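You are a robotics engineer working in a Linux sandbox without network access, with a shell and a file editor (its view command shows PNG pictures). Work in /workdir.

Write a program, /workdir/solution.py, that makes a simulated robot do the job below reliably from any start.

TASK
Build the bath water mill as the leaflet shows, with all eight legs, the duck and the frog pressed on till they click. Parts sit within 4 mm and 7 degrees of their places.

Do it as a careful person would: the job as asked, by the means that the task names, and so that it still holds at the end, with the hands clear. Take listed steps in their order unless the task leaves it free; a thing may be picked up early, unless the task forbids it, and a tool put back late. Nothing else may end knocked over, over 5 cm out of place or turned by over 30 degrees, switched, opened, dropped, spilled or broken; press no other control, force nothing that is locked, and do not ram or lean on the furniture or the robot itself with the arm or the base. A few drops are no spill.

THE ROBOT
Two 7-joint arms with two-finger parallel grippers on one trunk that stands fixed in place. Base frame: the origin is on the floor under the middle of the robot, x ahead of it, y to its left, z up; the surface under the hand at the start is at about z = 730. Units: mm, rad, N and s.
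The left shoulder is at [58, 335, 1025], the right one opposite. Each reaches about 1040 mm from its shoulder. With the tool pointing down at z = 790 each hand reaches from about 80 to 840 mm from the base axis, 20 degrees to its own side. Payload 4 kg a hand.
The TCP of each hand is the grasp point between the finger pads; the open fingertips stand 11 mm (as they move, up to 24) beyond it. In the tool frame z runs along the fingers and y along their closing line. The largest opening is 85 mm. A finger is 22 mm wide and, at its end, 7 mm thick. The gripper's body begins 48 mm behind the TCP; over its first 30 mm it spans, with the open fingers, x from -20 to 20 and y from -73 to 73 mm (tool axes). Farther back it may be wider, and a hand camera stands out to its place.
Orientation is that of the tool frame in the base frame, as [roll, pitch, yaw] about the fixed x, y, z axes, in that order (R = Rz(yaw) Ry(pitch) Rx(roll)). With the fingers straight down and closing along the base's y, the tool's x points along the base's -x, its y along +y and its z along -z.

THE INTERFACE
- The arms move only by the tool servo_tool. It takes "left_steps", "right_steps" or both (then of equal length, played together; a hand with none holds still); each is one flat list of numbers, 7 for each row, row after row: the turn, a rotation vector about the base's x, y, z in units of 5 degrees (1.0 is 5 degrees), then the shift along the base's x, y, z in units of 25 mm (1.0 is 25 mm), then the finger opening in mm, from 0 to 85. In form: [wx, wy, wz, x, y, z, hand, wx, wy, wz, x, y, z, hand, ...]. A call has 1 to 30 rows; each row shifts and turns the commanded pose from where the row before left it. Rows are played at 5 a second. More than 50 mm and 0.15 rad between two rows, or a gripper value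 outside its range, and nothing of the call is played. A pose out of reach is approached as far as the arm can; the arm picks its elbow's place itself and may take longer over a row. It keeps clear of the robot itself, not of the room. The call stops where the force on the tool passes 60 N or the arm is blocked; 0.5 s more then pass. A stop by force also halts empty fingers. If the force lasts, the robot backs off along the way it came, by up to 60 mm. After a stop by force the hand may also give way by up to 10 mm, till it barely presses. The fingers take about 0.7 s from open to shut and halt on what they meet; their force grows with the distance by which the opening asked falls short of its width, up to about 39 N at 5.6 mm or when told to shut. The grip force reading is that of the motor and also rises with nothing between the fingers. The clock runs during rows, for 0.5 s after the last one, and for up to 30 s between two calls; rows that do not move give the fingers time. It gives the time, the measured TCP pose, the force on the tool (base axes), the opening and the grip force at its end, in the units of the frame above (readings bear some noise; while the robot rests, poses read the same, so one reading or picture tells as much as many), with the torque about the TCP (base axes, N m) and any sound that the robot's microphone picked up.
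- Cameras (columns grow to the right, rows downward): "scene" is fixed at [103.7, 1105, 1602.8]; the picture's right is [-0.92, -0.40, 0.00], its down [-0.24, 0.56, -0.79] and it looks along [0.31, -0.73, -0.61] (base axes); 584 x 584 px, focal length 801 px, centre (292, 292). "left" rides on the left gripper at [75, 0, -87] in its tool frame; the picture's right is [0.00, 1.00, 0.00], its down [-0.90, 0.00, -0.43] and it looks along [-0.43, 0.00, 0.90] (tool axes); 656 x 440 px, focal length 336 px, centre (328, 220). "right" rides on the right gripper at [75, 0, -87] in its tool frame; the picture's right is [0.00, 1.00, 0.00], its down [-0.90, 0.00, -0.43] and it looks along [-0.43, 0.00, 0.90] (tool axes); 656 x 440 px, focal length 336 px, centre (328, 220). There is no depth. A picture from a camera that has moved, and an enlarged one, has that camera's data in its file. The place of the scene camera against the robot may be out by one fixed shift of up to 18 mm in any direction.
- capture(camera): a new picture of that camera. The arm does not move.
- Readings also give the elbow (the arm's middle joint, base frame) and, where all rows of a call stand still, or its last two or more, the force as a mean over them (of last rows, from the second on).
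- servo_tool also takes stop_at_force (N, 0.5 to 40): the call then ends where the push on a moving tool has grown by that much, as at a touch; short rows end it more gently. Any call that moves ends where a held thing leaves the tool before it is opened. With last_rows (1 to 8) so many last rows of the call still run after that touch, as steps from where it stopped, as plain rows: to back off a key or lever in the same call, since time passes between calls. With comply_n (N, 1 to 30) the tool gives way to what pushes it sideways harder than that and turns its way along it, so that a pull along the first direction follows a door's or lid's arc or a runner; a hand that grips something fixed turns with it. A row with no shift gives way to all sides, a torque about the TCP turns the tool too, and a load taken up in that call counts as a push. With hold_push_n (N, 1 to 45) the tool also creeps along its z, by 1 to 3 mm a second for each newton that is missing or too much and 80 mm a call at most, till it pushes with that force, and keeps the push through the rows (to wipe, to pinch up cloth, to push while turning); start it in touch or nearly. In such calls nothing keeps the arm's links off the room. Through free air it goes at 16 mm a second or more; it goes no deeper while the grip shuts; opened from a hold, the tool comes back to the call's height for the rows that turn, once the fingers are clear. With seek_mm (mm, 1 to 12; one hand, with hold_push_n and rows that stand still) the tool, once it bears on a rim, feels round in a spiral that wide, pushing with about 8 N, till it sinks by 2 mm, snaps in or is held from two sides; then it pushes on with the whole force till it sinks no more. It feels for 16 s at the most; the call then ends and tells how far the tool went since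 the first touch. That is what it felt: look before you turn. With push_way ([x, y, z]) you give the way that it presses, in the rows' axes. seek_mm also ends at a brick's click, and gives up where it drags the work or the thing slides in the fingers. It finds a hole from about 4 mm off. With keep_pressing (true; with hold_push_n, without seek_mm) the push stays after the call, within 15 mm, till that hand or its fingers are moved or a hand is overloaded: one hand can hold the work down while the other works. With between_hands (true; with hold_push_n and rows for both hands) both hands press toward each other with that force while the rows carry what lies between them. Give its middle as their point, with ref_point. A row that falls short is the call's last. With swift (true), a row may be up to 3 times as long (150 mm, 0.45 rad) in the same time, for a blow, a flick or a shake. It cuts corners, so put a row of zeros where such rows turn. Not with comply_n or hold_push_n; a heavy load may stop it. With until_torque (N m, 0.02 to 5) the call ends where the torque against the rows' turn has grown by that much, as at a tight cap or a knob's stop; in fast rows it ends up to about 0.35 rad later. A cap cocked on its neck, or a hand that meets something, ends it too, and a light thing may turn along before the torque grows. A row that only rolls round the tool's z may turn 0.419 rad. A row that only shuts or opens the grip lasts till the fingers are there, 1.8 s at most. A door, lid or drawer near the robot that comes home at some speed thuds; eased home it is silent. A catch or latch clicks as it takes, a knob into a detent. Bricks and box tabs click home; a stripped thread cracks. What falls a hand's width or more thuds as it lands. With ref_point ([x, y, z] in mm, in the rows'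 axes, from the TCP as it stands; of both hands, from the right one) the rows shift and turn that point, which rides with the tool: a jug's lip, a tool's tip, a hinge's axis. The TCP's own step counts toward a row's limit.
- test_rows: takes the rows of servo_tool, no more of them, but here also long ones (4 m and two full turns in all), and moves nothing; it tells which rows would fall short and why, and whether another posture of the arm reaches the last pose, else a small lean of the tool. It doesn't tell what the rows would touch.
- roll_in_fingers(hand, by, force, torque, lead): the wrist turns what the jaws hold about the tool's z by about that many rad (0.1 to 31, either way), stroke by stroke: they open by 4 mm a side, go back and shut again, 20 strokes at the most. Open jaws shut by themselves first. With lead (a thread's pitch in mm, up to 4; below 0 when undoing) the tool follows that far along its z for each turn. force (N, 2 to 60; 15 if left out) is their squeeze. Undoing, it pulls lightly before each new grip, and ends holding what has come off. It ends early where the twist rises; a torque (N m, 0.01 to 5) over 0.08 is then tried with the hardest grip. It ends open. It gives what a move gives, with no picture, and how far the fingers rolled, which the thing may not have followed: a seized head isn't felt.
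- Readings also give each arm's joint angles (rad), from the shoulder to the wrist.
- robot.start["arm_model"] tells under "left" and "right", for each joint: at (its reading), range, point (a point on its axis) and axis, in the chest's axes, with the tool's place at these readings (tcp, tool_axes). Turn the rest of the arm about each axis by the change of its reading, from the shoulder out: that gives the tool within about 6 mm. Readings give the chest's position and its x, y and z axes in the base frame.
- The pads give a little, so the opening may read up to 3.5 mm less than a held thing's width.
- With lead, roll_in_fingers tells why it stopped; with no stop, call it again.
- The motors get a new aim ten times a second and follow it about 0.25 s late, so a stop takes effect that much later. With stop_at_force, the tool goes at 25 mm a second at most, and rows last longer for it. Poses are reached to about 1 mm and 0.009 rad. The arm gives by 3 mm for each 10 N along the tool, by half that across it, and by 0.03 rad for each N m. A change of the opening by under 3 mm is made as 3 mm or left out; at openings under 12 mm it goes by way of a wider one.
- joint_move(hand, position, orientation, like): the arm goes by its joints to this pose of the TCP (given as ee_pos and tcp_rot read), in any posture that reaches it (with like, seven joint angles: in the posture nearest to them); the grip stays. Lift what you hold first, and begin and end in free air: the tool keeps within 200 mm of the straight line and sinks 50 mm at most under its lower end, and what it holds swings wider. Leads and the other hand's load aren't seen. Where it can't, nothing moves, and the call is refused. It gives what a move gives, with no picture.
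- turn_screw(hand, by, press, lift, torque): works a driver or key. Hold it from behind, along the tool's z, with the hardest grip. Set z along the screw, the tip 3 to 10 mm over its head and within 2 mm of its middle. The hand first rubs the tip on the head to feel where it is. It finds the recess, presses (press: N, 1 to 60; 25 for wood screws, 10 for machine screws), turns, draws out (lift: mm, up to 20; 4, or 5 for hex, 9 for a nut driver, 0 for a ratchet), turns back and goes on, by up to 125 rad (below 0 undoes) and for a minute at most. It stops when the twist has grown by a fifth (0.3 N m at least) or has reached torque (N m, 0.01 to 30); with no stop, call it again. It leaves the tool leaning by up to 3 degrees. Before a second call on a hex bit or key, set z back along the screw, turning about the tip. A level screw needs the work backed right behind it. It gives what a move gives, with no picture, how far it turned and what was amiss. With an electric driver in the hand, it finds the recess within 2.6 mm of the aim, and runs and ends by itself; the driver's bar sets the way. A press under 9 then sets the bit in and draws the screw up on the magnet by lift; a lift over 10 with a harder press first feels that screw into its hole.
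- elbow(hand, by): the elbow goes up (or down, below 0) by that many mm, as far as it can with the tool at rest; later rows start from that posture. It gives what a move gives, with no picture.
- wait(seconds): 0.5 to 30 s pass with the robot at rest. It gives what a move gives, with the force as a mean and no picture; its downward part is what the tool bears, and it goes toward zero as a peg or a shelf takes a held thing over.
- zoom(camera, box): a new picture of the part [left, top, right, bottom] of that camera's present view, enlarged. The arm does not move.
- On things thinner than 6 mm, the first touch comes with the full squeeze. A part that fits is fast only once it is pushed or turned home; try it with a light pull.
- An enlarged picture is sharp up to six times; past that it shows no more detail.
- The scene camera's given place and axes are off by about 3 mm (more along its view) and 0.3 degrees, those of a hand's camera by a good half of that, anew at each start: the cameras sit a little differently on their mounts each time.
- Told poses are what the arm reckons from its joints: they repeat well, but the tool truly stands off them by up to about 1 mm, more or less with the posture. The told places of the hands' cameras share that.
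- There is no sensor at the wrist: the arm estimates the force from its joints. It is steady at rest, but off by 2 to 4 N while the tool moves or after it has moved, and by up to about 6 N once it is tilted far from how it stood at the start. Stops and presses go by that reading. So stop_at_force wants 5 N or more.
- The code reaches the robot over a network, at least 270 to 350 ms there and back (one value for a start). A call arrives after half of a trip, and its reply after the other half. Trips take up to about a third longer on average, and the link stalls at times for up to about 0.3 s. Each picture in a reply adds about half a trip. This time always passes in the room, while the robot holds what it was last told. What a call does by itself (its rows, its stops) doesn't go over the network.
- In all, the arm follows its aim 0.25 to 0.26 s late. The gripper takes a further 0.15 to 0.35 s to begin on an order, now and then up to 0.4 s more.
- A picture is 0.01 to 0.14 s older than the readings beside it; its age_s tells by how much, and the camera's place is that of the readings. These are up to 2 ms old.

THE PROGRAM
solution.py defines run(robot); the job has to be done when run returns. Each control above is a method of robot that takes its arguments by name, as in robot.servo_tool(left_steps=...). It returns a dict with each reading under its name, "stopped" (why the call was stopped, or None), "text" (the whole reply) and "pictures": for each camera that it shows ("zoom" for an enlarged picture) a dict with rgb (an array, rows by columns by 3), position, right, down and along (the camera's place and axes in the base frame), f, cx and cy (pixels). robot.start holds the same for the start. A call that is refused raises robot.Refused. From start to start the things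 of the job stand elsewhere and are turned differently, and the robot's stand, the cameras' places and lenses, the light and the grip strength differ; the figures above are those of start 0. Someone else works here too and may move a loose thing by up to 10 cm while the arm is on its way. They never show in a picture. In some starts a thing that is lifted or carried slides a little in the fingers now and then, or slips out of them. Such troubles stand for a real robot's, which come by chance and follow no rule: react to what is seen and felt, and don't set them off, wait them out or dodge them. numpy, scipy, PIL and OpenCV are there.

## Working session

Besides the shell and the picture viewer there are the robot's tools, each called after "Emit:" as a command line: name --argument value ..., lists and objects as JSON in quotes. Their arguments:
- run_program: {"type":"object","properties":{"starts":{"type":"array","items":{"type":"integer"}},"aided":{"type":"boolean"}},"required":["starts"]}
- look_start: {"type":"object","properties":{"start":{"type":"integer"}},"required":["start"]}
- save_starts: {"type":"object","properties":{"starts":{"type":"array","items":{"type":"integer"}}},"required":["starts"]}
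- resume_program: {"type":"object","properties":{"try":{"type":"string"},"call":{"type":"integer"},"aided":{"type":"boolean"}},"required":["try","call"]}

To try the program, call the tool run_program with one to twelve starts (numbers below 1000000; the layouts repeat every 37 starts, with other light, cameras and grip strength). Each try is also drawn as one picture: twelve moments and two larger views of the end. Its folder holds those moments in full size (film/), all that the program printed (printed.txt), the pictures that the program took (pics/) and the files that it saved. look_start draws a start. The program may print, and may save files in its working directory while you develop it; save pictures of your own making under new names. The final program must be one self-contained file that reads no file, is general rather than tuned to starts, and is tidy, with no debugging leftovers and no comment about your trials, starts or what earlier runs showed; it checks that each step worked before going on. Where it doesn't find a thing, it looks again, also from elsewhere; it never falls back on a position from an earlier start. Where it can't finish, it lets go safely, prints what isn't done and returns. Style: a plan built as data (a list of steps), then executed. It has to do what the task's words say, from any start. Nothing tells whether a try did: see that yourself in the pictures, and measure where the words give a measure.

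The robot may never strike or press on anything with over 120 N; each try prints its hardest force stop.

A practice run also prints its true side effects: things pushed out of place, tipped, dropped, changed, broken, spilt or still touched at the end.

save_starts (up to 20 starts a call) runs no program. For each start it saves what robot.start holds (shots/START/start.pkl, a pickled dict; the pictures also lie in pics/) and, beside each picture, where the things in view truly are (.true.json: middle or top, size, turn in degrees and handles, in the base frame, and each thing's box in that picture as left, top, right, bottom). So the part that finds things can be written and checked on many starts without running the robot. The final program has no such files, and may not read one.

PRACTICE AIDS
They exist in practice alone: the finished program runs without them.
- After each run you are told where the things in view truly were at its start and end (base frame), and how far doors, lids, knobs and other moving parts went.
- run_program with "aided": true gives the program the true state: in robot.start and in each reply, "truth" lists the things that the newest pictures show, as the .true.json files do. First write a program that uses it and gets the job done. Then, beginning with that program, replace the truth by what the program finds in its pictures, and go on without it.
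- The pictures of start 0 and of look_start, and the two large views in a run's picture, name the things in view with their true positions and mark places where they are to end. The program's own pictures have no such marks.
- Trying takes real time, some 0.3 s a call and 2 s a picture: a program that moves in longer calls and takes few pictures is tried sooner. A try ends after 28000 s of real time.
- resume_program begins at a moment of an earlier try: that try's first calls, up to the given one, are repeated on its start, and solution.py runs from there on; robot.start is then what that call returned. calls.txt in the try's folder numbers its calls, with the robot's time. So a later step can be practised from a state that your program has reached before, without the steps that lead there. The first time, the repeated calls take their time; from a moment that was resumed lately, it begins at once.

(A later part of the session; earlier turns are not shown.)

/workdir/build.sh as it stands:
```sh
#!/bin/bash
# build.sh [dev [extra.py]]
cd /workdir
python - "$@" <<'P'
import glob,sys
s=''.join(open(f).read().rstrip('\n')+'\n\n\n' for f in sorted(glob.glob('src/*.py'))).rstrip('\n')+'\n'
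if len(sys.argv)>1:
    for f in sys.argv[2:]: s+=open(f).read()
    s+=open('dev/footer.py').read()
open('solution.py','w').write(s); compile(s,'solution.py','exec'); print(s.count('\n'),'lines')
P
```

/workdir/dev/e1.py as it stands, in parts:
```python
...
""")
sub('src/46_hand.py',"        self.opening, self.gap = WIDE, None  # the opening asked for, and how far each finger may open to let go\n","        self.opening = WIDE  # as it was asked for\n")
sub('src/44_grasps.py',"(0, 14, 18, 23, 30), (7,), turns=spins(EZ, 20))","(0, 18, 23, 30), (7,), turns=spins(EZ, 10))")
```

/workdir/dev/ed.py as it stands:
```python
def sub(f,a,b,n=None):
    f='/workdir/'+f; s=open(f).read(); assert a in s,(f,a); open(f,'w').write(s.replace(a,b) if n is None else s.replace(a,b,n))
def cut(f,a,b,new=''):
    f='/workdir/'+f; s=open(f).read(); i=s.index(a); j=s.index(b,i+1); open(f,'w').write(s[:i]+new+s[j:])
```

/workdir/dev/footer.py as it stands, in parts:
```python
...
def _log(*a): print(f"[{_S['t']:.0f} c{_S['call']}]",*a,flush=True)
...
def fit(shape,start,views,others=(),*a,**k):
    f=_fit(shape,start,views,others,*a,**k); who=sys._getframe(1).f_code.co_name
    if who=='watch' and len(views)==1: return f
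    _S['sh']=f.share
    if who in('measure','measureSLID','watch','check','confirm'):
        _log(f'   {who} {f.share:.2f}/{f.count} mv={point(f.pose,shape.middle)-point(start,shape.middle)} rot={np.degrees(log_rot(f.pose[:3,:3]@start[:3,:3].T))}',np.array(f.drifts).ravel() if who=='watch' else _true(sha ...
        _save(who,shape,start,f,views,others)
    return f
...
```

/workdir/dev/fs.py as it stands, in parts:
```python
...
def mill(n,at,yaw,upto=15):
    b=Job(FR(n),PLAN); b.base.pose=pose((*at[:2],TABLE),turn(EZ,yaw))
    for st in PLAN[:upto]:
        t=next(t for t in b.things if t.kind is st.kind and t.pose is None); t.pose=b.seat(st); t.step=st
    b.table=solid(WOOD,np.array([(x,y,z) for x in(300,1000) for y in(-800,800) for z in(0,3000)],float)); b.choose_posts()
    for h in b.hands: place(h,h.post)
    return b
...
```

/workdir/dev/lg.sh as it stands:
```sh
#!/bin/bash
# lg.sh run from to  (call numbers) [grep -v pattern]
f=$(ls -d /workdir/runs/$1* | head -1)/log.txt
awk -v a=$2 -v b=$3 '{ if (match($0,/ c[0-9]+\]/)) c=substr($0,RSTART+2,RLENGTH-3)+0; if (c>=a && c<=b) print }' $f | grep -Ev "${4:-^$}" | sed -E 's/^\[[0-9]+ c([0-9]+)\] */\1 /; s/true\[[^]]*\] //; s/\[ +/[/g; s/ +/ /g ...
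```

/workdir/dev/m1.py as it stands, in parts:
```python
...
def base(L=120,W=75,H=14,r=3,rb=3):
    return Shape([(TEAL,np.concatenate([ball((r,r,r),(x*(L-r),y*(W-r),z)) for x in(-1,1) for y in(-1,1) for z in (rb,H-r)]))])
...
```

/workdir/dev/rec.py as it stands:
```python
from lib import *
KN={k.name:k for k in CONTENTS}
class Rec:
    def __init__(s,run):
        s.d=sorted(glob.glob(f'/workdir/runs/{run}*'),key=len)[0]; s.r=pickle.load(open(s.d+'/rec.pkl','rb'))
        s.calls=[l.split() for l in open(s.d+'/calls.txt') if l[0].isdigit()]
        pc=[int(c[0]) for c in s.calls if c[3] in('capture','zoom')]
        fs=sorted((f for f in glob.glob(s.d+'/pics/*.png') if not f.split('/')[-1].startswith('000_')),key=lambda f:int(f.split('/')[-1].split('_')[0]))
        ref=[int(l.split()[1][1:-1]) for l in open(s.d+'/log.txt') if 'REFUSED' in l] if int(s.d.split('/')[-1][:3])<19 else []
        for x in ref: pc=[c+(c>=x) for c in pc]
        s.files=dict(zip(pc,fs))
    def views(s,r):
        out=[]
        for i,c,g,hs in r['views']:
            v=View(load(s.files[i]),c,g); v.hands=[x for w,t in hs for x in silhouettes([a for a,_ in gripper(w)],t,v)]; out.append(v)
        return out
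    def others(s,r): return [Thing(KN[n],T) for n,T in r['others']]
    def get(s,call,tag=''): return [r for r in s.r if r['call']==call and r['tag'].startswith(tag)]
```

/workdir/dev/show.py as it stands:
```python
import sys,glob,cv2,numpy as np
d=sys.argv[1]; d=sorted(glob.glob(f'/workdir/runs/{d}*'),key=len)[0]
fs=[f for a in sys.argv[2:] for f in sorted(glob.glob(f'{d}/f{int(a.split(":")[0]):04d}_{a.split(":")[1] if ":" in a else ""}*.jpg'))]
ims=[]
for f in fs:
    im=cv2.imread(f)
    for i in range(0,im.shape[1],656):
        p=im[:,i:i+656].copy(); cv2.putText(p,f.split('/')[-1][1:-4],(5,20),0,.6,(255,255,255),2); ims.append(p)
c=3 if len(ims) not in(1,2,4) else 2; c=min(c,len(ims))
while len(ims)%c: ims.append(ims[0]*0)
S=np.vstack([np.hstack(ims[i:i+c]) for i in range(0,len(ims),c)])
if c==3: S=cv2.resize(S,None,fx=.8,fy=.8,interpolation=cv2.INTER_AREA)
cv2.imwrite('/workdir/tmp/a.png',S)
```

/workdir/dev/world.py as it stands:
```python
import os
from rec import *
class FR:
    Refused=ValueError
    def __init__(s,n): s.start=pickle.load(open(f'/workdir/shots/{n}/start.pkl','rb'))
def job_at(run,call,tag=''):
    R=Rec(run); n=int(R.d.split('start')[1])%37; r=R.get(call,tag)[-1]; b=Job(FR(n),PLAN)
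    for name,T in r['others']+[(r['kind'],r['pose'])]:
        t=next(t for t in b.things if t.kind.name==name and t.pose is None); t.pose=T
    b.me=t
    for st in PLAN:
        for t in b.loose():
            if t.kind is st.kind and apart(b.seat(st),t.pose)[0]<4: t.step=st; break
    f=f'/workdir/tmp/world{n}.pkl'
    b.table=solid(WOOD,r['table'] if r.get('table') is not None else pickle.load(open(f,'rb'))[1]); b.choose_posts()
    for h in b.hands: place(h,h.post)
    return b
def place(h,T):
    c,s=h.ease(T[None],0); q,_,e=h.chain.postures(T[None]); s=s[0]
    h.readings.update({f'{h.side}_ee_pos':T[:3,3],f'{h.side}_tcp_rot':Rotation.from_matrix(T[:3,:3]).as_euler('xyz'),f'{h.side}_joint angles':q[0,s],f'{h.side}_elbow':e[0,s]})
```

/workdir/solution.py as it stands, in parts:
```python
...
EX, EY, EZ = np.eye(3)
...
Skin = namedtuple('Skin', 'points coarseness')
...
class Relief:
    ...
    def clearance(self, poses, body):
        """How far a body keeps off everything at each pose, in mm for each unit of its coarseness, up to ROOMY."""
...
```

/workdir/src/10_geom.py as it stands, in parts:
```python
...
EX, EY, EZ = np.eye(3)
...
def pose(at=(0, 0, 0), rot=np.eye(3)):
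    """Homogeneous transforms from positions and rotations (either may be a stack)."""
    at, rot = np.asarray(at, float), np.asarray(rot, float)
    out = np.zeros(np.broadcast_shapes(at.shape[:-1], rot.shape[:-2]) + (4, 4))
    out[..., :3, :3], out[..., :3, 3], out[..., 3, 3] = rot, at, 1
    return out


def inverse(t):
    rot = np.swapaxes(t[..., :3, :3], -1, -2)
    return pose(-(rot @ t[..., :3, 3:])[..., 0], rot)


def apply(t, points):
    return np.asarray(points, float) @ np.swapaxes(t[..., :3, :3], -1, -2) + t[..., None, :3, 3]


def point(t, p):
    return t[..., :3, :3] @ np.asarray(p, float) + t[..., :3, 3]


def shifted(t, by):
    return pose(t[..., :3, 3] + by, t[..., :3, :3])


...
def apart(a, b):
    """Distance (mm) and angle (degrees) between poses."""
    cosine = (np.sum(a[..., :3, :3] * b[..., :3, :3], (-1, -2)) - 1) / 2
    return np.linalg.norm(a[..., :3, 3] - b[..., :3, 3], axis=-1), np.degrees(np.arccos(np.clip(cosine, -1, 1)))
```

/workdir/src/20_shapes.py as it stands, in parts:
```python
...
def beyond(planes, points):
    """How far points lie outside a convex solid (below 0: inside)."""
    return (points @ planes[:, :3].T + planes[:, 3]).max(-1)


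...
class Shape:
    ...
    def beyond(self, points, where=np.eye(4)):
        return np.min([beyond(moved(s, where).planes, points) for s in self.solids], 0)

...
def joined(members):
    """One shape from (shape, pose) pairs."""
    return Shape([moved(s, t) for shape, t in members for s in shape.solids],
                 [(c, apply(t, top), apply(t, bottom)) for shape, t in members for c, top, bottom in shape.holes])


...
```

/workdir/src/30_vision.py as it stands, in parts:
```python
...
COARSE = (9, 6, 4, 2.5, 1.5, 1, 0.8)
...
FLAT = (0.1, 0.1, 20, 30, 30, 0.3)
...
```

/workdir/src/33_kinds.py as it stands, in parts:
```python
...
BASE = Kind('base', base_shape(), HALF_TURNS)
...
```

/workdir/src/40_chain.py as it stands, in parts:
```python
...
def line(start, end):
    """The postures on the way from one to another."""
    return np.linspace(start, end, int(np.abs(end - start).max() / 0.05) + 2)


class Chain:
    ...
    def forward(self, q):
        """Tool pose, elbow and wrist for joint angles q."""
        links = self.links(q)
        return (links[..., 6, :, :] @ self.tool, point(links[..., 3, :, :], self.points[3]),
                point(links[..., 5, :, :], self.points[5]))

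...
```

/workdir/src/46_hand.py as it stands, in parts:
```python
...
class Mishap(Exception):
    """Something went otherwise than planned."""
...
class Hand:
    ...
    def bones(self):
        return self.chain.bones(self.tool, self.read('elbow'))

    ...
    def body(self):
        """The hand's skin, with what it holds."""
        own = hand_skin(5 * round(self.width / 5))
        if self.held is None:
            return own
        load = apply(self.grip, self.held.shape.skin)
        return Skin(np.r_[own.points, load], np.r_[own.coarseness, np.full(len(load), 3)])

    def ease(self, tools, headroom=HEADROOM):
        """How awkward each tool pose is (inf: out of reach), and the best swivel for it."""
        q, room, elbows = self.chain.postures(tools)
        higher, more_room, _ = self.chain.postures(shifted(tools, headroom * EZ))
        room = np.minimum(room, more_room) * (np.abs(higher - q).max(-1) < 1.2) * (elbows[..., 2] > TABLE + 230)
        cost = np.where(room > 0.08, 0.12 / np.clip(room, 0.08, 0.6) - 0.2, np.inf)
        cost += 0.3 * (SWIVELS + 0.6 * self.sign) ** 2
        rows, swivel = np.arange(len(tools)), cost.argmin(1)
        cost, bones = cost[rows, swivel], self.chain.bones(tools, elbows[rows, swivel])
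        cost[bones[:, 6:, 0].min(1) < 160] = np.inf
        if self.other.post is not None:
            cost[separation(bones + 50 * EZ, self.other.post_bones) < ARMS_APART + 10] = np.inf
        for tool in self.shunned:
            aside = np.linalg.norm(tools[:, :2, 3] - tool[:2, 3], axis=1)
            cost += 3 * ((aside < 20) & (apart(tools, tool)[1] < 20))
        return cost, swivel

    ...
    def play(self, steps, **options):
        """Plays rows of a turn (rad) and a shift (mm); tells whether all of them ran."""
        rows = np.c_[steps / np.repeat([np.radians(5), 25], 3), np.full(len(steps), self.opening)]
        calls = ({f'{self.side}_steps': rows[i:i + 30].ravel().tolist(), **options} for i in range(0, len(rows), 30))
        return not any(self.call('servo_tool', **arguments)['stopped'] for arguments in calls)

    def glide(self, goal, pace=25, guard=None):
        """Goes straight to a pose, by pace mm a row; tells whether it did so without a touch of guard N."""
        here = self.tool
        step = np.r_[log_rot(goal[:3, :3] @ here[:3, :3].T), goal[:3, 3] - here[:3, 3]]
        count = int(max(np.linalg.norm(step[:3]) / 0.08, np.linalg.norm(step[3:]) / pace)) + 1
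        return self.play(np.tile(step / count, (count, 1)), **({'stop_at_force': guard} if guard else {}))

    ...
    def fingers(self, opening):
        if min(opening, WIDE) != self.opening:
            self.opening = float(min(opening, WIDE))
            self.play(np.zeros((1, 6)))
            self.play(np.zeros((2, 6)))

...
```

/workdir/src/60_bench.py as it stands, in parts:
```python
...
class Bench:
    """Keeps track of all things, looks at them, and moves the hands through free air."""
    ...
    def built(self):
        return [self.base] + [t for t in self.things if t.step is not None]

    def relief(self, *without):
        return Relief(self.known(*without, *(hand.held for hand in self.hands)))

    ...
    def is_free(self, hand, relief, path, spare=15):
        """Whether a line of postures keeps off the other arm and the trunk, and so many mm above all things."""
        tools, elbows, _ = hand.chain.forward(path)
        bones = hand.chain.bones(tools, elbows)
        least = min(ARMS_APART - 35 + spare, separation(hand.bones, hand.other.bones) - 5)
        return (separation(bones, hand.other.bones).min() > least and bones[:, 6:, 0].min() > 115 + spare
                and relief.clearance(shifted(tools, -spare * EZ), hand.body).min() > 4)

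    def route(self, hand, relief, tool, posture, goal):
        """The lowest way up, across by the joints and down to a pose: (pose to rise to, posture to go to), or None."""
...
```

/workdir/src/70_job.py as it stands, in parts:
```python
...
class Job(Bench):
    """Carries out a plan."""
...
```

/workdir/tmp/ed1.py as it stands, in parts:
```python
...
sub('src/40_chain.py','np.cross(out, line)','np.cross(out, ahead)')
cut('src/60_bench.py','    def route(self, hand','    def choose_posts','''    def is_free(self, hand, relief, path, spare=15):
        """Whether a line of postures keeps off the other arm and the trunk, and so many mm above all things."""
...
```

```bash
cd /workdir/dev; python - <<'E'
from ed import *
sub('src/46_hand.py',"""        cost[bones[:, 6:, 0].min(1) < 160] = np.inf
""","""        ahead = bones[:, 6:, 0].min(1)
        cost += np.where(ahead > 145, np.maximum(180 - ahead, 0) / 20, np.inf)
""")
E
grep -E "Step|STOCK|watch.*mv=\[ *-?([2-9]|[1-9][0-9])\.|!|MOVE (hop|frog|deck)" ../runs/037_start211/log.txt | sed -E 's/ +/ /g; s/STOCK.*(bas:[^]]*\]).*/STOCK \1/' | grep -v snap | cut -c1-190 | tail -32
```

```text
[323 c163] ! left servo_tool stopped in row 12 (left hand): the force on the tool changed by as muc [ 583.7 -131. 808.9] [-0.6 -1.3 1.8]
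[529 c280] ! left joint_move stopped (left hand): the held thing left the tool; the commanded pose [723.2 209.8 823.8] [ 1.4 -0.3 1.4]
Step 3: the beam slipped out.
[628 c321] STOCK bas:[649, -66, 745]
[1157 c635] MOVE deck: right deck at [ 815.6 -415.3 759.6] z1.0 cost 1.0 w24 gap 10.0 tilt 12 lean 24 rest None
[1177 c646] ! right servo_tool stopped in row 3 (right hand): the held thing left the tool; the comma [ 810.6 -415.3 828.6] [ 1.4 -1.5 -0.6]
Step 6: the deck slipped out.
[1279 c687] STOCK bas:[649, -66, 745]
[1294 c693] MOVE deck: right deck at [ 817.8 -416.4 759. ] z1.0 cost 1.0 w24 gap 10.0 tilt 12 lean 24 rest None
[1356 c731] MOVE hopper: right hopper at [ 555.2 -379. 763.5] z1.0 cost 0.2 w54 gap 10.0 tilt 15 lean 15 rest None
[1414 c765] MOVE hopper: right hopper at [ 495.6 -289.3 763.6] z1.0 cost 0.0 w54 gap 10.0 tilt 0 lean 0 rest None
[1445 c778] ! right joint_move stopped (right hand): the held thing left the tool; the commanded pose heard: thud [ 577.9 -220. 923.1] [ 0.6 1.2 -3. ]
Step 7: the hopper slipped out.
[1545 c819] STOCK bas:[649, -66, 745]
Step 7: the hopper is not where it was.
[1710 c885] STOCK bas:[649, -66, 745]
[1731 c892] MOVE hopper: right hopper at [ 716.2 -185.4 747. ] z0.4 cost 4.4 w54 gap 10.0 tilt 32 lean 95 rest ([521.0, 48.0, 739.0], 0.4)
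[1772 c912] ! right servo_tool stopped in row 14 (right hand): the force on the tool changed by as mu [491.2 66.1 777.4] [ 2. -1.4 1.6]
[1791 c924] MOVE hopper: right hopper at [500.1 59.3 746.7] z0.4 cost 0.7 w54 gap 10.0 tilt 34 lean 30 rest None
[1860 c967] MOVE frog: right frog at [ 697.4 -514.8 753.6] z1.0 cost 3.9 w34 gap 10.0 tilt 0 lean 18 rest ([500.0, 60.0, 730.0], 1.0)
[1937 c1001] MOVE frog: left frog at [503.7 61.1 750.1] z1.0 cost 0.7 w34 gap 10.0 tilt 29 lean 30 rest None
Step 8: the mill is not where it was.
[2023 c1046] ! right servo_tool None right hand out of reach, approached as far as the arm can: row 3 (row 3: joint 4 at its end (1 is at the shoulder); shor [647.8 18. 994.3] [0.6 0.5 1.6]
[2038 c1050] STOCK bas:[663, -66, 745]
[2046 c1053] ! left joint_move stopped (left hand): the held thing left the tool; the commanded pose heard: thud [611.1 240.4 990.9] [ 0.2 -8.8 -1.9]
Step 8: the frog slipped out.
[2140 c1093] STOCK bas:[663, -66, 745]
[2168 c1099] MOVE frog: left frog at [611.3 222.5 755.6] z0.1 cost 5.2 w34 gap 10.0 tilt 43 lean 42 rest ([630.0, 130.0, 738.0], 1.0)
[2209 c1116] ! left servo_tool stopped in row 14 (left hand): the force on the tool changed by as muc [622. 125.3 773.7] [-0.8 -0.8 2.1]
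[2226 c1128] MOVE frog: left frog at [628.7 130. 758.1] z1.0 cost 0.7 w34 gap 10.0 tilt 26 lean 30 rest None
Step 8: the duck is not held fit for its seat.
[2515 c1278] ! left servo_tool stopped in row 11 (left hand): the force on the tool changed by as muc [667.2 -74.5 942.9] [ 0.2 -0.6 2. ]
```

```bash
cd /workdir/dev; W=150 ./lg.sh 037_start211 956 1030 'STOCK'; sed -n '/^ *10\(0[1-9]\|1[0-9]\) /p' ../runs/037_start211/calls.txt | cut -c1-110; python show.py 037_start211 1006:watch 1008:watch 1017:watch 1018:watch 1019:watch 1020:watch 1021:watch 1022:watch; ls ../runs/037_start211/f10[0-3]*
```

```text
961 watch 0.83/485 mv=[0.3 -0 0 ] rot=[0 -0 0.1] [-0 -0 0.6 -0.3 0 -0 ]
961 check 0.82/188 mv=[0.4 0.6 -1.1] rot=[0.6 -0.9 -0 ] 
961 check 0.73/192 mv=[1.1 -0.2 -1 ] rot=[0.8 0.2 0.6] 
961 DONE hopper local [56.9 19.4 130 ] err [1.7 1.1] todo 2 cpu 157 real 1168
967 inspect-refine frog 0.85/349 mv=[0.4 -0.6 0.7] turn=2 z=[0.05, -0.3, 0.95] 
967 MOVE frog: right frog at [697.4 -514.8 753.6] z1.0 cost 3.9 w34 gap 10.0 tilt 0 lean 18 rest ([500.0, 60.0, 730.0], 1.0)
970 confirm 0.94/136 mv=[-0.5 0.1 0 ] rot=[-0.1 0 -0.2] 
970 confirm-refine frog 0.94/136 mv=[-0.5 0.1 0 ] turn=0 z=[0.05, -0.3, 0.95] 
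976 shut 34.5 F [-0.1 -0.5 -0.7]
979 measure 0.43/131 mv=[-0.2 -1.3 -0.8] rot=[-0.6 0.5 2.2] 
983 measure 0.50/134 mv=[0 -0.9 -0.3] rot=[0 4.4 -0.2] 
985 let go at [494.8 60.7 767.9] F [1.5 -1.2 3.4] part [93.5 -170.7 0.5]
1001 inspect-refine frog 0.85/305 mv=[2.2 1.2 -0.7] turn=2 z=[0.01, 0.01, 1.0] 
1001 MOVE frog: left frog at [503.7 61.1 750.1] z1.0 cost 0.7 w34 gap 10.0 tilt 29 lean 30 rest None
1005 watch 0.91/474 mv=[-0.3 0.6 -0 ] rot=[-0 0 -0] [-0 0 -0 0.3 -0.7 0 ]
1008 confirm 0.92/185 mv=[0.6 -0.3 0 ] rot=[-0.2 1.2 0.4] 
1008 confirm-refine frog 0.92/185 mv=[0.6 -0.2 0 ] turn=1 z=[0.03, 0.02, 1.0] 
1014 shut 34.8 F [-0.2 -0.6 0.5]
1017 measure 0.58/184 mv=[-0.5 -1 -1 ] rot=[1.3 -1.9 -0.1] 
1021 watch 0.22/598 mv=[-0.2 0.3 -0.1] rot=[-0 -0 -0.1] [-0.1 0.3 -0 0.1 0.1 -0.2]
Step 8: the mill is not where it was.
1023 measure 0.48/189 mv=[-0.5 0.6 -0.2] rot=[-1.6 -0.9 3 ] 
1001 1936.9 s zoom
1002 1939.7 s joint_move
1003 1940.7 s servo_tool
1004 1941.0 s capture
1005 1941.4 s zoom
1006 1948.7 s joint_move
1007 1949.6 s servo_tool
1008 1949.9 s zoom
1009 1951.7 s servo_tool
1010 1952.8 s servo_tool
1011 1954.0 s servo_tool
1012 1956.8 s servo_tool
1013 1958.9 s servo_tool
1014 1960.1 s servo_tool
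1015 1961.7 s servo_tool
1016 1963.1 s servo_tool
1017 1963.4 s capture
1018 1974.5 s joint_move
1019 1977.6 s servo_tool
../runs/037_start211/f1001_inspectfro6.jpg
../runs/037_start211/f1005_watch7.jpg
../runs/037_start211/f1008_confirm8.jpg
../runs/037_start211/f1008_confirmfro9.jpg
../runs/037_start211/f1017_measure0.jpg
../runs/037_start211/f1021_watch1.jpg
../runs/037_start211/f1023_measure2.jpg
```

```bash
cd /workdir/dev; python show.py 037_start211 1005:watch 1017 1021:watch 1023; head -3 ../runs/037_start211/calls.txt; python - <<'E'
from world import *
R=Rec('037_start211')
for c in (1008,1017,1021,1023):
    r=R.get(c)[0]; (w,T),(_,O)=r['views'][0][3]; print(c,T[:3,3],'z',T[:3,2],'x',T[:3,0],'other',O[:3,3])
E
```

```text
1 3.2 s servo_tool
2 5.2 s servo_tool
3 7.5 s servo_tool
1008 [496.4  57.3 805.2] z [ 0.43  0.24 -0.87] x [-0.75 -0.44 -0.49] other [ 552.7 -426.7 1064.9]
1017 [497.9  57.7 817.7] z [ 0.4   0.24 -0.88] x [-0.76 -0.45 -0.47] other [ 552.7 -426.7 1064.8]
1021 [675.    6.1 811. ] z [ 0.12 -0.44 -0.89] x [-0.23  0.86 -0.46] other [ 552.7 -426.7 1064.9]
1023 [675.2   6.7 851.7] z [ 0.12 -0.44 -0.89] x [-0.23  0.86 -0.46] other [ 552.7 -426.7 1064.8]
```

View /workdir/tmp/a.png

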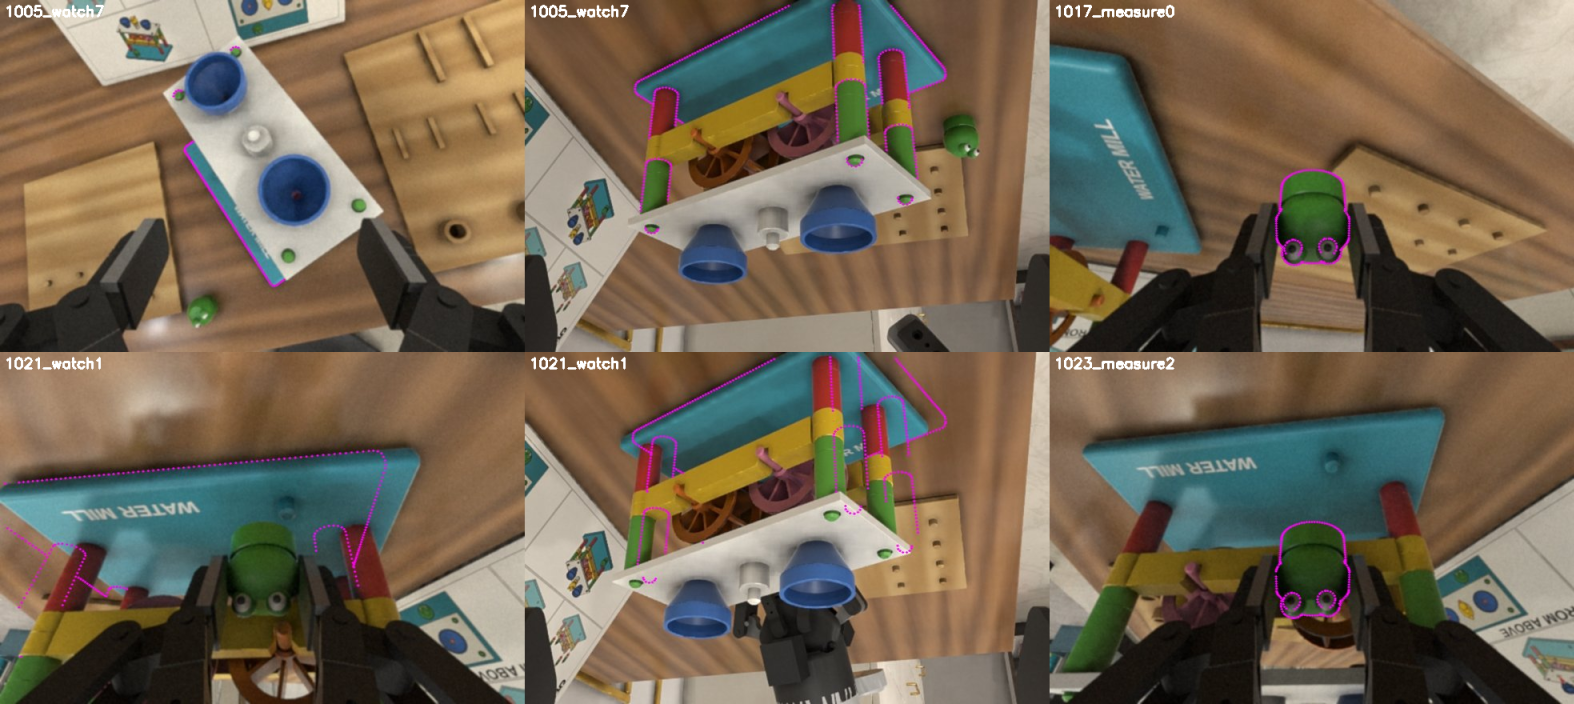

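```bash
cd /workdir/dev; cat ../src/40_chain.py | sed -n 1,71p; python - <<'E'
from world import *
R=Rec('037_start211'); r=R.get(1017)[0]; V=R.views(r); O=R.others(r); B=next(t for t in O if t.kind is BASE)
for dx in (0,14):
    f=fit(B.shape,shifted(B.pose,dx*EX),V,[t for t in O if t is not B],FLAT,COARSE[2:]); print(dx,f.share,f.count,f.pose[:3,3])
E
```

```text
# ---------------------------------------------------------------- arm kinematics

SWIVELS = np.radians(np.arange(-105, 106, 15))


def zyz(rot):
    """Euler angles about z, y, z with the middle one positive."""
    return np.stack([np.arctan2(rot[..., 1, 2], rot[..., 0, 2]), np.arccos(np.clip(rot[..., 2, 2], -1, 1)),
                     np.arctan2(rot[..., 2, 1], -rot[..., 2, 0])], -1)


def line(start, end):
    """The postures on the way from one to another."""
    return np.linspace(start, end, int(np.abs(end - start).max() / 0.05) + 2)


class Chain:
    """One arm as a ball-jointed shoulder, an elbow and a ball-jointed wrist."""

    def __init__(self, model, chest):
        self.at, self.limits = np.array(model['at']), np.array(model['range'])
        self.points, self.axes = apply(chest, model['point']), unit(model['axis']) @ chest[:3, :3].T
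        self.tool = chest @ pose(model['tcp'], np.array(model['tool_axes']).T)
        links = self.links(np.zeros(7))
        self.signs = np.array([np.sign((links[i, :3, :3] @ self.axes[i])[2 - i % 2]) for i in range(7)])
        self.tool_at_zero = (links[6] @ self.tool)[:3, :3]
        self.shoulder = self.points[1]
        self.upper = np.linalg.norm(self.points[3] - self.points[1])
        self.fore = np.linalg.norm(self.points[5] - self.points[3])
        self.hand = np.linalg.norm(self.tool[:3, 3] - self.points[5])

    def links(self, q):
        """How each link has moved from the start, for joint angles q."""
        out, total = [], np.eye(4)
        for i in range(7):
            rot = exp_rot(np.multiply.outer(q[..., i] - self.at[i], self.axes[i]))
            total = total @ pose(self.points[i] - rot @ self.points[i], rot)
            out.append(total)
        return np.stack(out, -3)

    def forward(self, q):
        """Tool pose, elbow and wrist for joint angles q."""
        links = self.links(q)
        return (links[..., 6, :, :] @ self.tool, point(links[..., 3, :, :], self.points[3]),
                point(links[..., 5, :, :], self.points[5]))

    def postures(self, tools):
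        """For n tool poses, a posture for each swivel: joint angles, room to limits and stretched joints, elbows."""
        wrist = tools[:, :3, 3] - self.hand * tools[:, :3, 2] - self.shoulder
        span = np.linalg.norm(wrist, axis=1)[:, None, None]
        ahead = unit(wrist)[:, None]
        up = unit(EZ - ahead * ahead[..., 2:])
        out = up * np.cos(SWIVELS)[:, None] + np.cross(ahead, up) * np.sin(SWIVELS)[:, None]
        lean = np.clip((self.upper ** 2 + span ** 2 - self.fore ** 2) / (2 * self.upper * span), -1, 1)
        upper = ahead * lean + out * np.sqrt(1 - lean ** 2)
        fore, hinge = unit(wrist[:, None] - self.upper * upper), np.cross(out, ahead)
        frames = [np.stack([np.cross(hinge, z), hinge, z], -1) for z in (upper, fore)]
        rest = np.swapaxes(frames[1], -1, -2) @ (tools[:, None, :3, :3] @ self.tool_at_zero.T)
        q = np.concatenate([zyz(frames[0]), np.radians(angle(upper, fore))[..., None], zyz(rest)], -1)
        q = (q * self.signs + np.pi) % (2 * np.pi) - np.pi
        room = np.minimum(q - self.limits[:, 0], self.limits[:, 1] - q)
        room[..., 1::2] = np.minimum(room[..., 1::2], np.abs(q[..., 1::2]) - (0.05, 0.25, 0.25))
        return q, room.min(-1), self.shoulder + self.upper * upper

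    def bones(self, tools, elbows):
        """Points along the arm, from the middle of the upper arm to the TCP."""
        tcp = tools[..., :3, 3]
        joints = np.stack([(self.shoulder + elbows) / 2, elbows, tcp - self.hand * tools[..., :3, 2], tcp], -2)
        return np.stack([np.interp(np.arange(10) / 3, range(4), row) for row in np.eye(4)], 1) @ joints


0 0.8076923076923077 99 [648.09 -66.6  729.98]
14 0.8285714285714286 100 [648.05 -66.63 729.97]
```

```bash
cd /workdir/dev; cat > rt.py <<'E'
from world import *
R=Rec('037_start211'); b=job_at('037_start211',1017,'measure'); t=b.me; h=b.hands[0]
T0=R.get(1017)[0]['views'][0][3][0][1]; T1=R.get(1021)[0]['views'][0][3][0][1]
h.held,h.grip=t,inverse(T0)@t.pose; h.readings['left_grip_width']=34; place(h,T0); print(h.posture, h.chain.limits[6])
rel=b.relief(); above,end=b.route(h,rel,h.tool,h.posture,T1); print(above[:3,3],end,h.chain.forward(end)[0][:3,3])
P=line(h.posture,end); Ts=h.chain.forward(P)[0]; mill=joined([(u.shape,u.pose) for u in b.built()])
for i in range(0,len(P),max(len(P)//16,1)):
    pts=apply(Ts[i],h.body.points); d=mill.beyond(pts); k=d.argmin(); print(i,Ts[i][:3,3].round(),'d',d[k].round(1),h.body.points[k].round(),pts[k].round())
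E
python rt.py
```

```text
[ 0.39  0.85 -0.72  1.76  1.23  1.1   0.85] [-3.05  3.05]
[497.9  57.7 817.7] [-0.1   1.1  -0.91  1.21  0.54  0.81 -2.47] [666.64  17.85 840.73]
0 [494.  57. 824.] d 64.8 [ 20. -68. -88.] [478. -32. 892.]
4 [496.  55. 818.] d 61.9 [ 20. -68. -88.] [500. -26. 897.]
8 [499.  52. 813.] d 55.4 [  55.  -45. -135.] [471. -44. 928.]
12 [503.  48. 808.] d 47.6 [  80.  -30. -135.] [477. -59. 924.]
16 [508.  44. 805.] d 28.7 [ 93. -13. -95.] [501. -61. 886.]
20 [514.  40. 802.] d 22.4 [ 93. -13. -95.] [533. -56. 893.]
24 [520.  36. 800.] d 18.2 [ 93.  13. -95.] [541. -58. 894.]
28 [528.  31. 800.] d 17.9 [ 93.  13. -85.] [573. -45. 890.]
32 [537.  27. 800.] d 24.0 [ 93.  13. -85.] [601. -28. 894.]
36 [547.  22. 801.] d 30.6 [ 20.  68. -73.] [542. -44. 878.]
40 [558.  19. 803.] d 22.9 [ 20.  68. -73.] [573. -40. 885.]
44 [571.  15. 806.] d 20.5 [ 20.  68. -73.] [603. -31. 891.]
48 [585.  13. 810.] d 16.4 [-20.  66. -66.] [598. -38. 890.]
52 [600.  12. 815.] d 14.5 [-20.  64. -60.] [629. -28. 890.]
56 [616.  11. 821.] d 14.3 [-20.  51. -22.] [650. -20. 857.]
60 [634.  12. 827.] d 16.1 [-20.  49. -16.] [675.  -9. 856.]
64 [652.  15. 835.] d 21.2 [-10.  24.  22.] [679.  -1. 821.]
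```

```bash
cd /workdir/dev; python - <<'E'
from ed import *
sub('src/60_bench.py','''        """Whether a line of postures keeps off the other arm and the trunk, and so many mm above all things."""
        tools, elbows, _ = hand.chain.forward(path)
        bones = hand.chain.bones(tools, elbows)
''','''        """Whether a line of postures keeps off the other arm, the trunk and all things, with some mm to spare."""
        tools, elbows, _ = hand.chain.forward(path)
        bones, body = hand.chain.bones(tools, elbows), hand.body
        body = Skin(body.points, np.maximum(body.coarseness, (spare + 7) / 4))
''')
sub('src/60_bench.py',"relief.clearance(shifted(tools, -spare * EZ), hand.body).min() > 4)","relief.clearance(shifted(tools, -spare * EZ), body).min() > 4)")
E
python rt.py; cd ..; ./build.sh; awk 'length>120' solution.py
```

```text
[ 0.39  0.85 -0.72  1.76  1.23  1.1   0.85] [-3.05  3.05]
[497.9  57.7 842.7] [-0.17  1.02 -0.95  1.25  0.5   0.87 -2.45] [657.44  47.93 885.87]
0 [494.  57. 824.] d 64.8 [ 20. -68. -88.] [478. -32. 892.]
4 [497.  57. 820.] d 63.8 [ 20. -68. -88.] [501. -24. 899.]
8 [500.  56. 817.] d 54.1 [  68.  -45. -135.] [467. -51. 928.]
12 [504.  55. 815.] d 47.1 [ 93. -13. -85.] [475. -52. 876.]
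16 [509.  53. 814.] d 35.0 [  93.  -13. -105.] [502. -54. 905.]
20 [514.  51. 814.] d 31.8 [ 93. -13. -95.] [536. -45. 904.]
24 [521.  48. 815.] d 29.5 [ 93.  13. -85.] [547. -43. 898.]
28 [529.  46. 816.] d 32.1 [ 93.  13. -85.] [577. -29. 906.]
32 [537.  43. 819.] d 41.2 [ 93.  13. -85.] [605.  -9. 913.]
36 [547.  41. 823.] d 46.3 [ 20.  68. -73.] [546. -25. 900.]
40 [558.  39. 828.] d 41.4 [ 20.  68. -73.] [577. -19. 909.]
44 [570.  37. 834.] d 41.9 [ 20.  68. -73.] [606.  -7. 918.]
48 [584.  37. 841.] d 39.2 [-20.  64. -60.] [600. -12. 914.]
52 [598.  37. 849.] d 39.7 [-20.  61. -51.] [629.  -1. 915.]
56 [614.  38. 858.] d 41.1 [-20.  49. -16.] [649.   8. 888.]
60 [631.  41. 869.] d 46.1 [-20.  49. -16.] [674.  23. 897.]
64 [648.  45. 880.] d 52.5 [-10.  24.  22.] [676.  31. 866.]
2078 lines
```

```bash
cd /workdir; cp -r src old/src_ctx10c; cat > tmp/drop.py <<'E'
_D=dict(rng=None,armed=False,n=0)
_cross=Bench.cross; _pk=Job.pick_up; _lu=Job.line_up
def _pk2(s,m):
    _D['rng']=_D['rng'] or np.random.default_rng(int(abs(s.base.pose[:2,3].sum()*1000)))
    _pk(s,m); _D['armed']=m.rest is None and _D['rng'].random()<PDROP.get(m.thing.kind.name,.25) and _D['n']<4 and (1 if _D['rng'].random()<.65 else 2)
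def _drop(s,hand,u):
    _D['armed']=False; _D['n']+=1
    t=hand.held; _log('DROP',t.kind.name,round(u,2),t.middle,'local',point(inverse(s.base.pose),t.middle))
    hand.held=None; t.pose=None; hand.fingers(hand.width+8); hand.play(np.zeros((4,6)))
    raise Mishap(f'the {t.kind.name} was dropped')
def _cr(s,hand,relief,above,end):
    if hand.held is None or _D['armed']!=1: return _cross(s,hand,relief,above,end)
    u=_D['rng'].uniform(.3,1)
    if apart(hand.tool,above)[0]>5: hand.glide(above)
    path=line(hand.posture,hand.posture+u*(end-hand.posture))
    all(map(hand.swing,np.array_split(path[1:],int(np.abs(path[-1]-hand.posture)[:6].max()/0.9)+1)))
    _drop(s,hand,u)
def _lu2(s,hand,*a):
    if _D['armed']==2: _drop(s,hand,2)
    return _lu(s,hand,*a)
Job.pick_up=_pk2; Bench.cross=_cr; Job.line_up=_lu2
PDROP={'red leg':.08,'green leg':.2,'hopper':.35,'frog':.4,'duck':.4,'deck':.3}
E
./build.sh dev tmp/drop.py
```

```text
2250 lines
```

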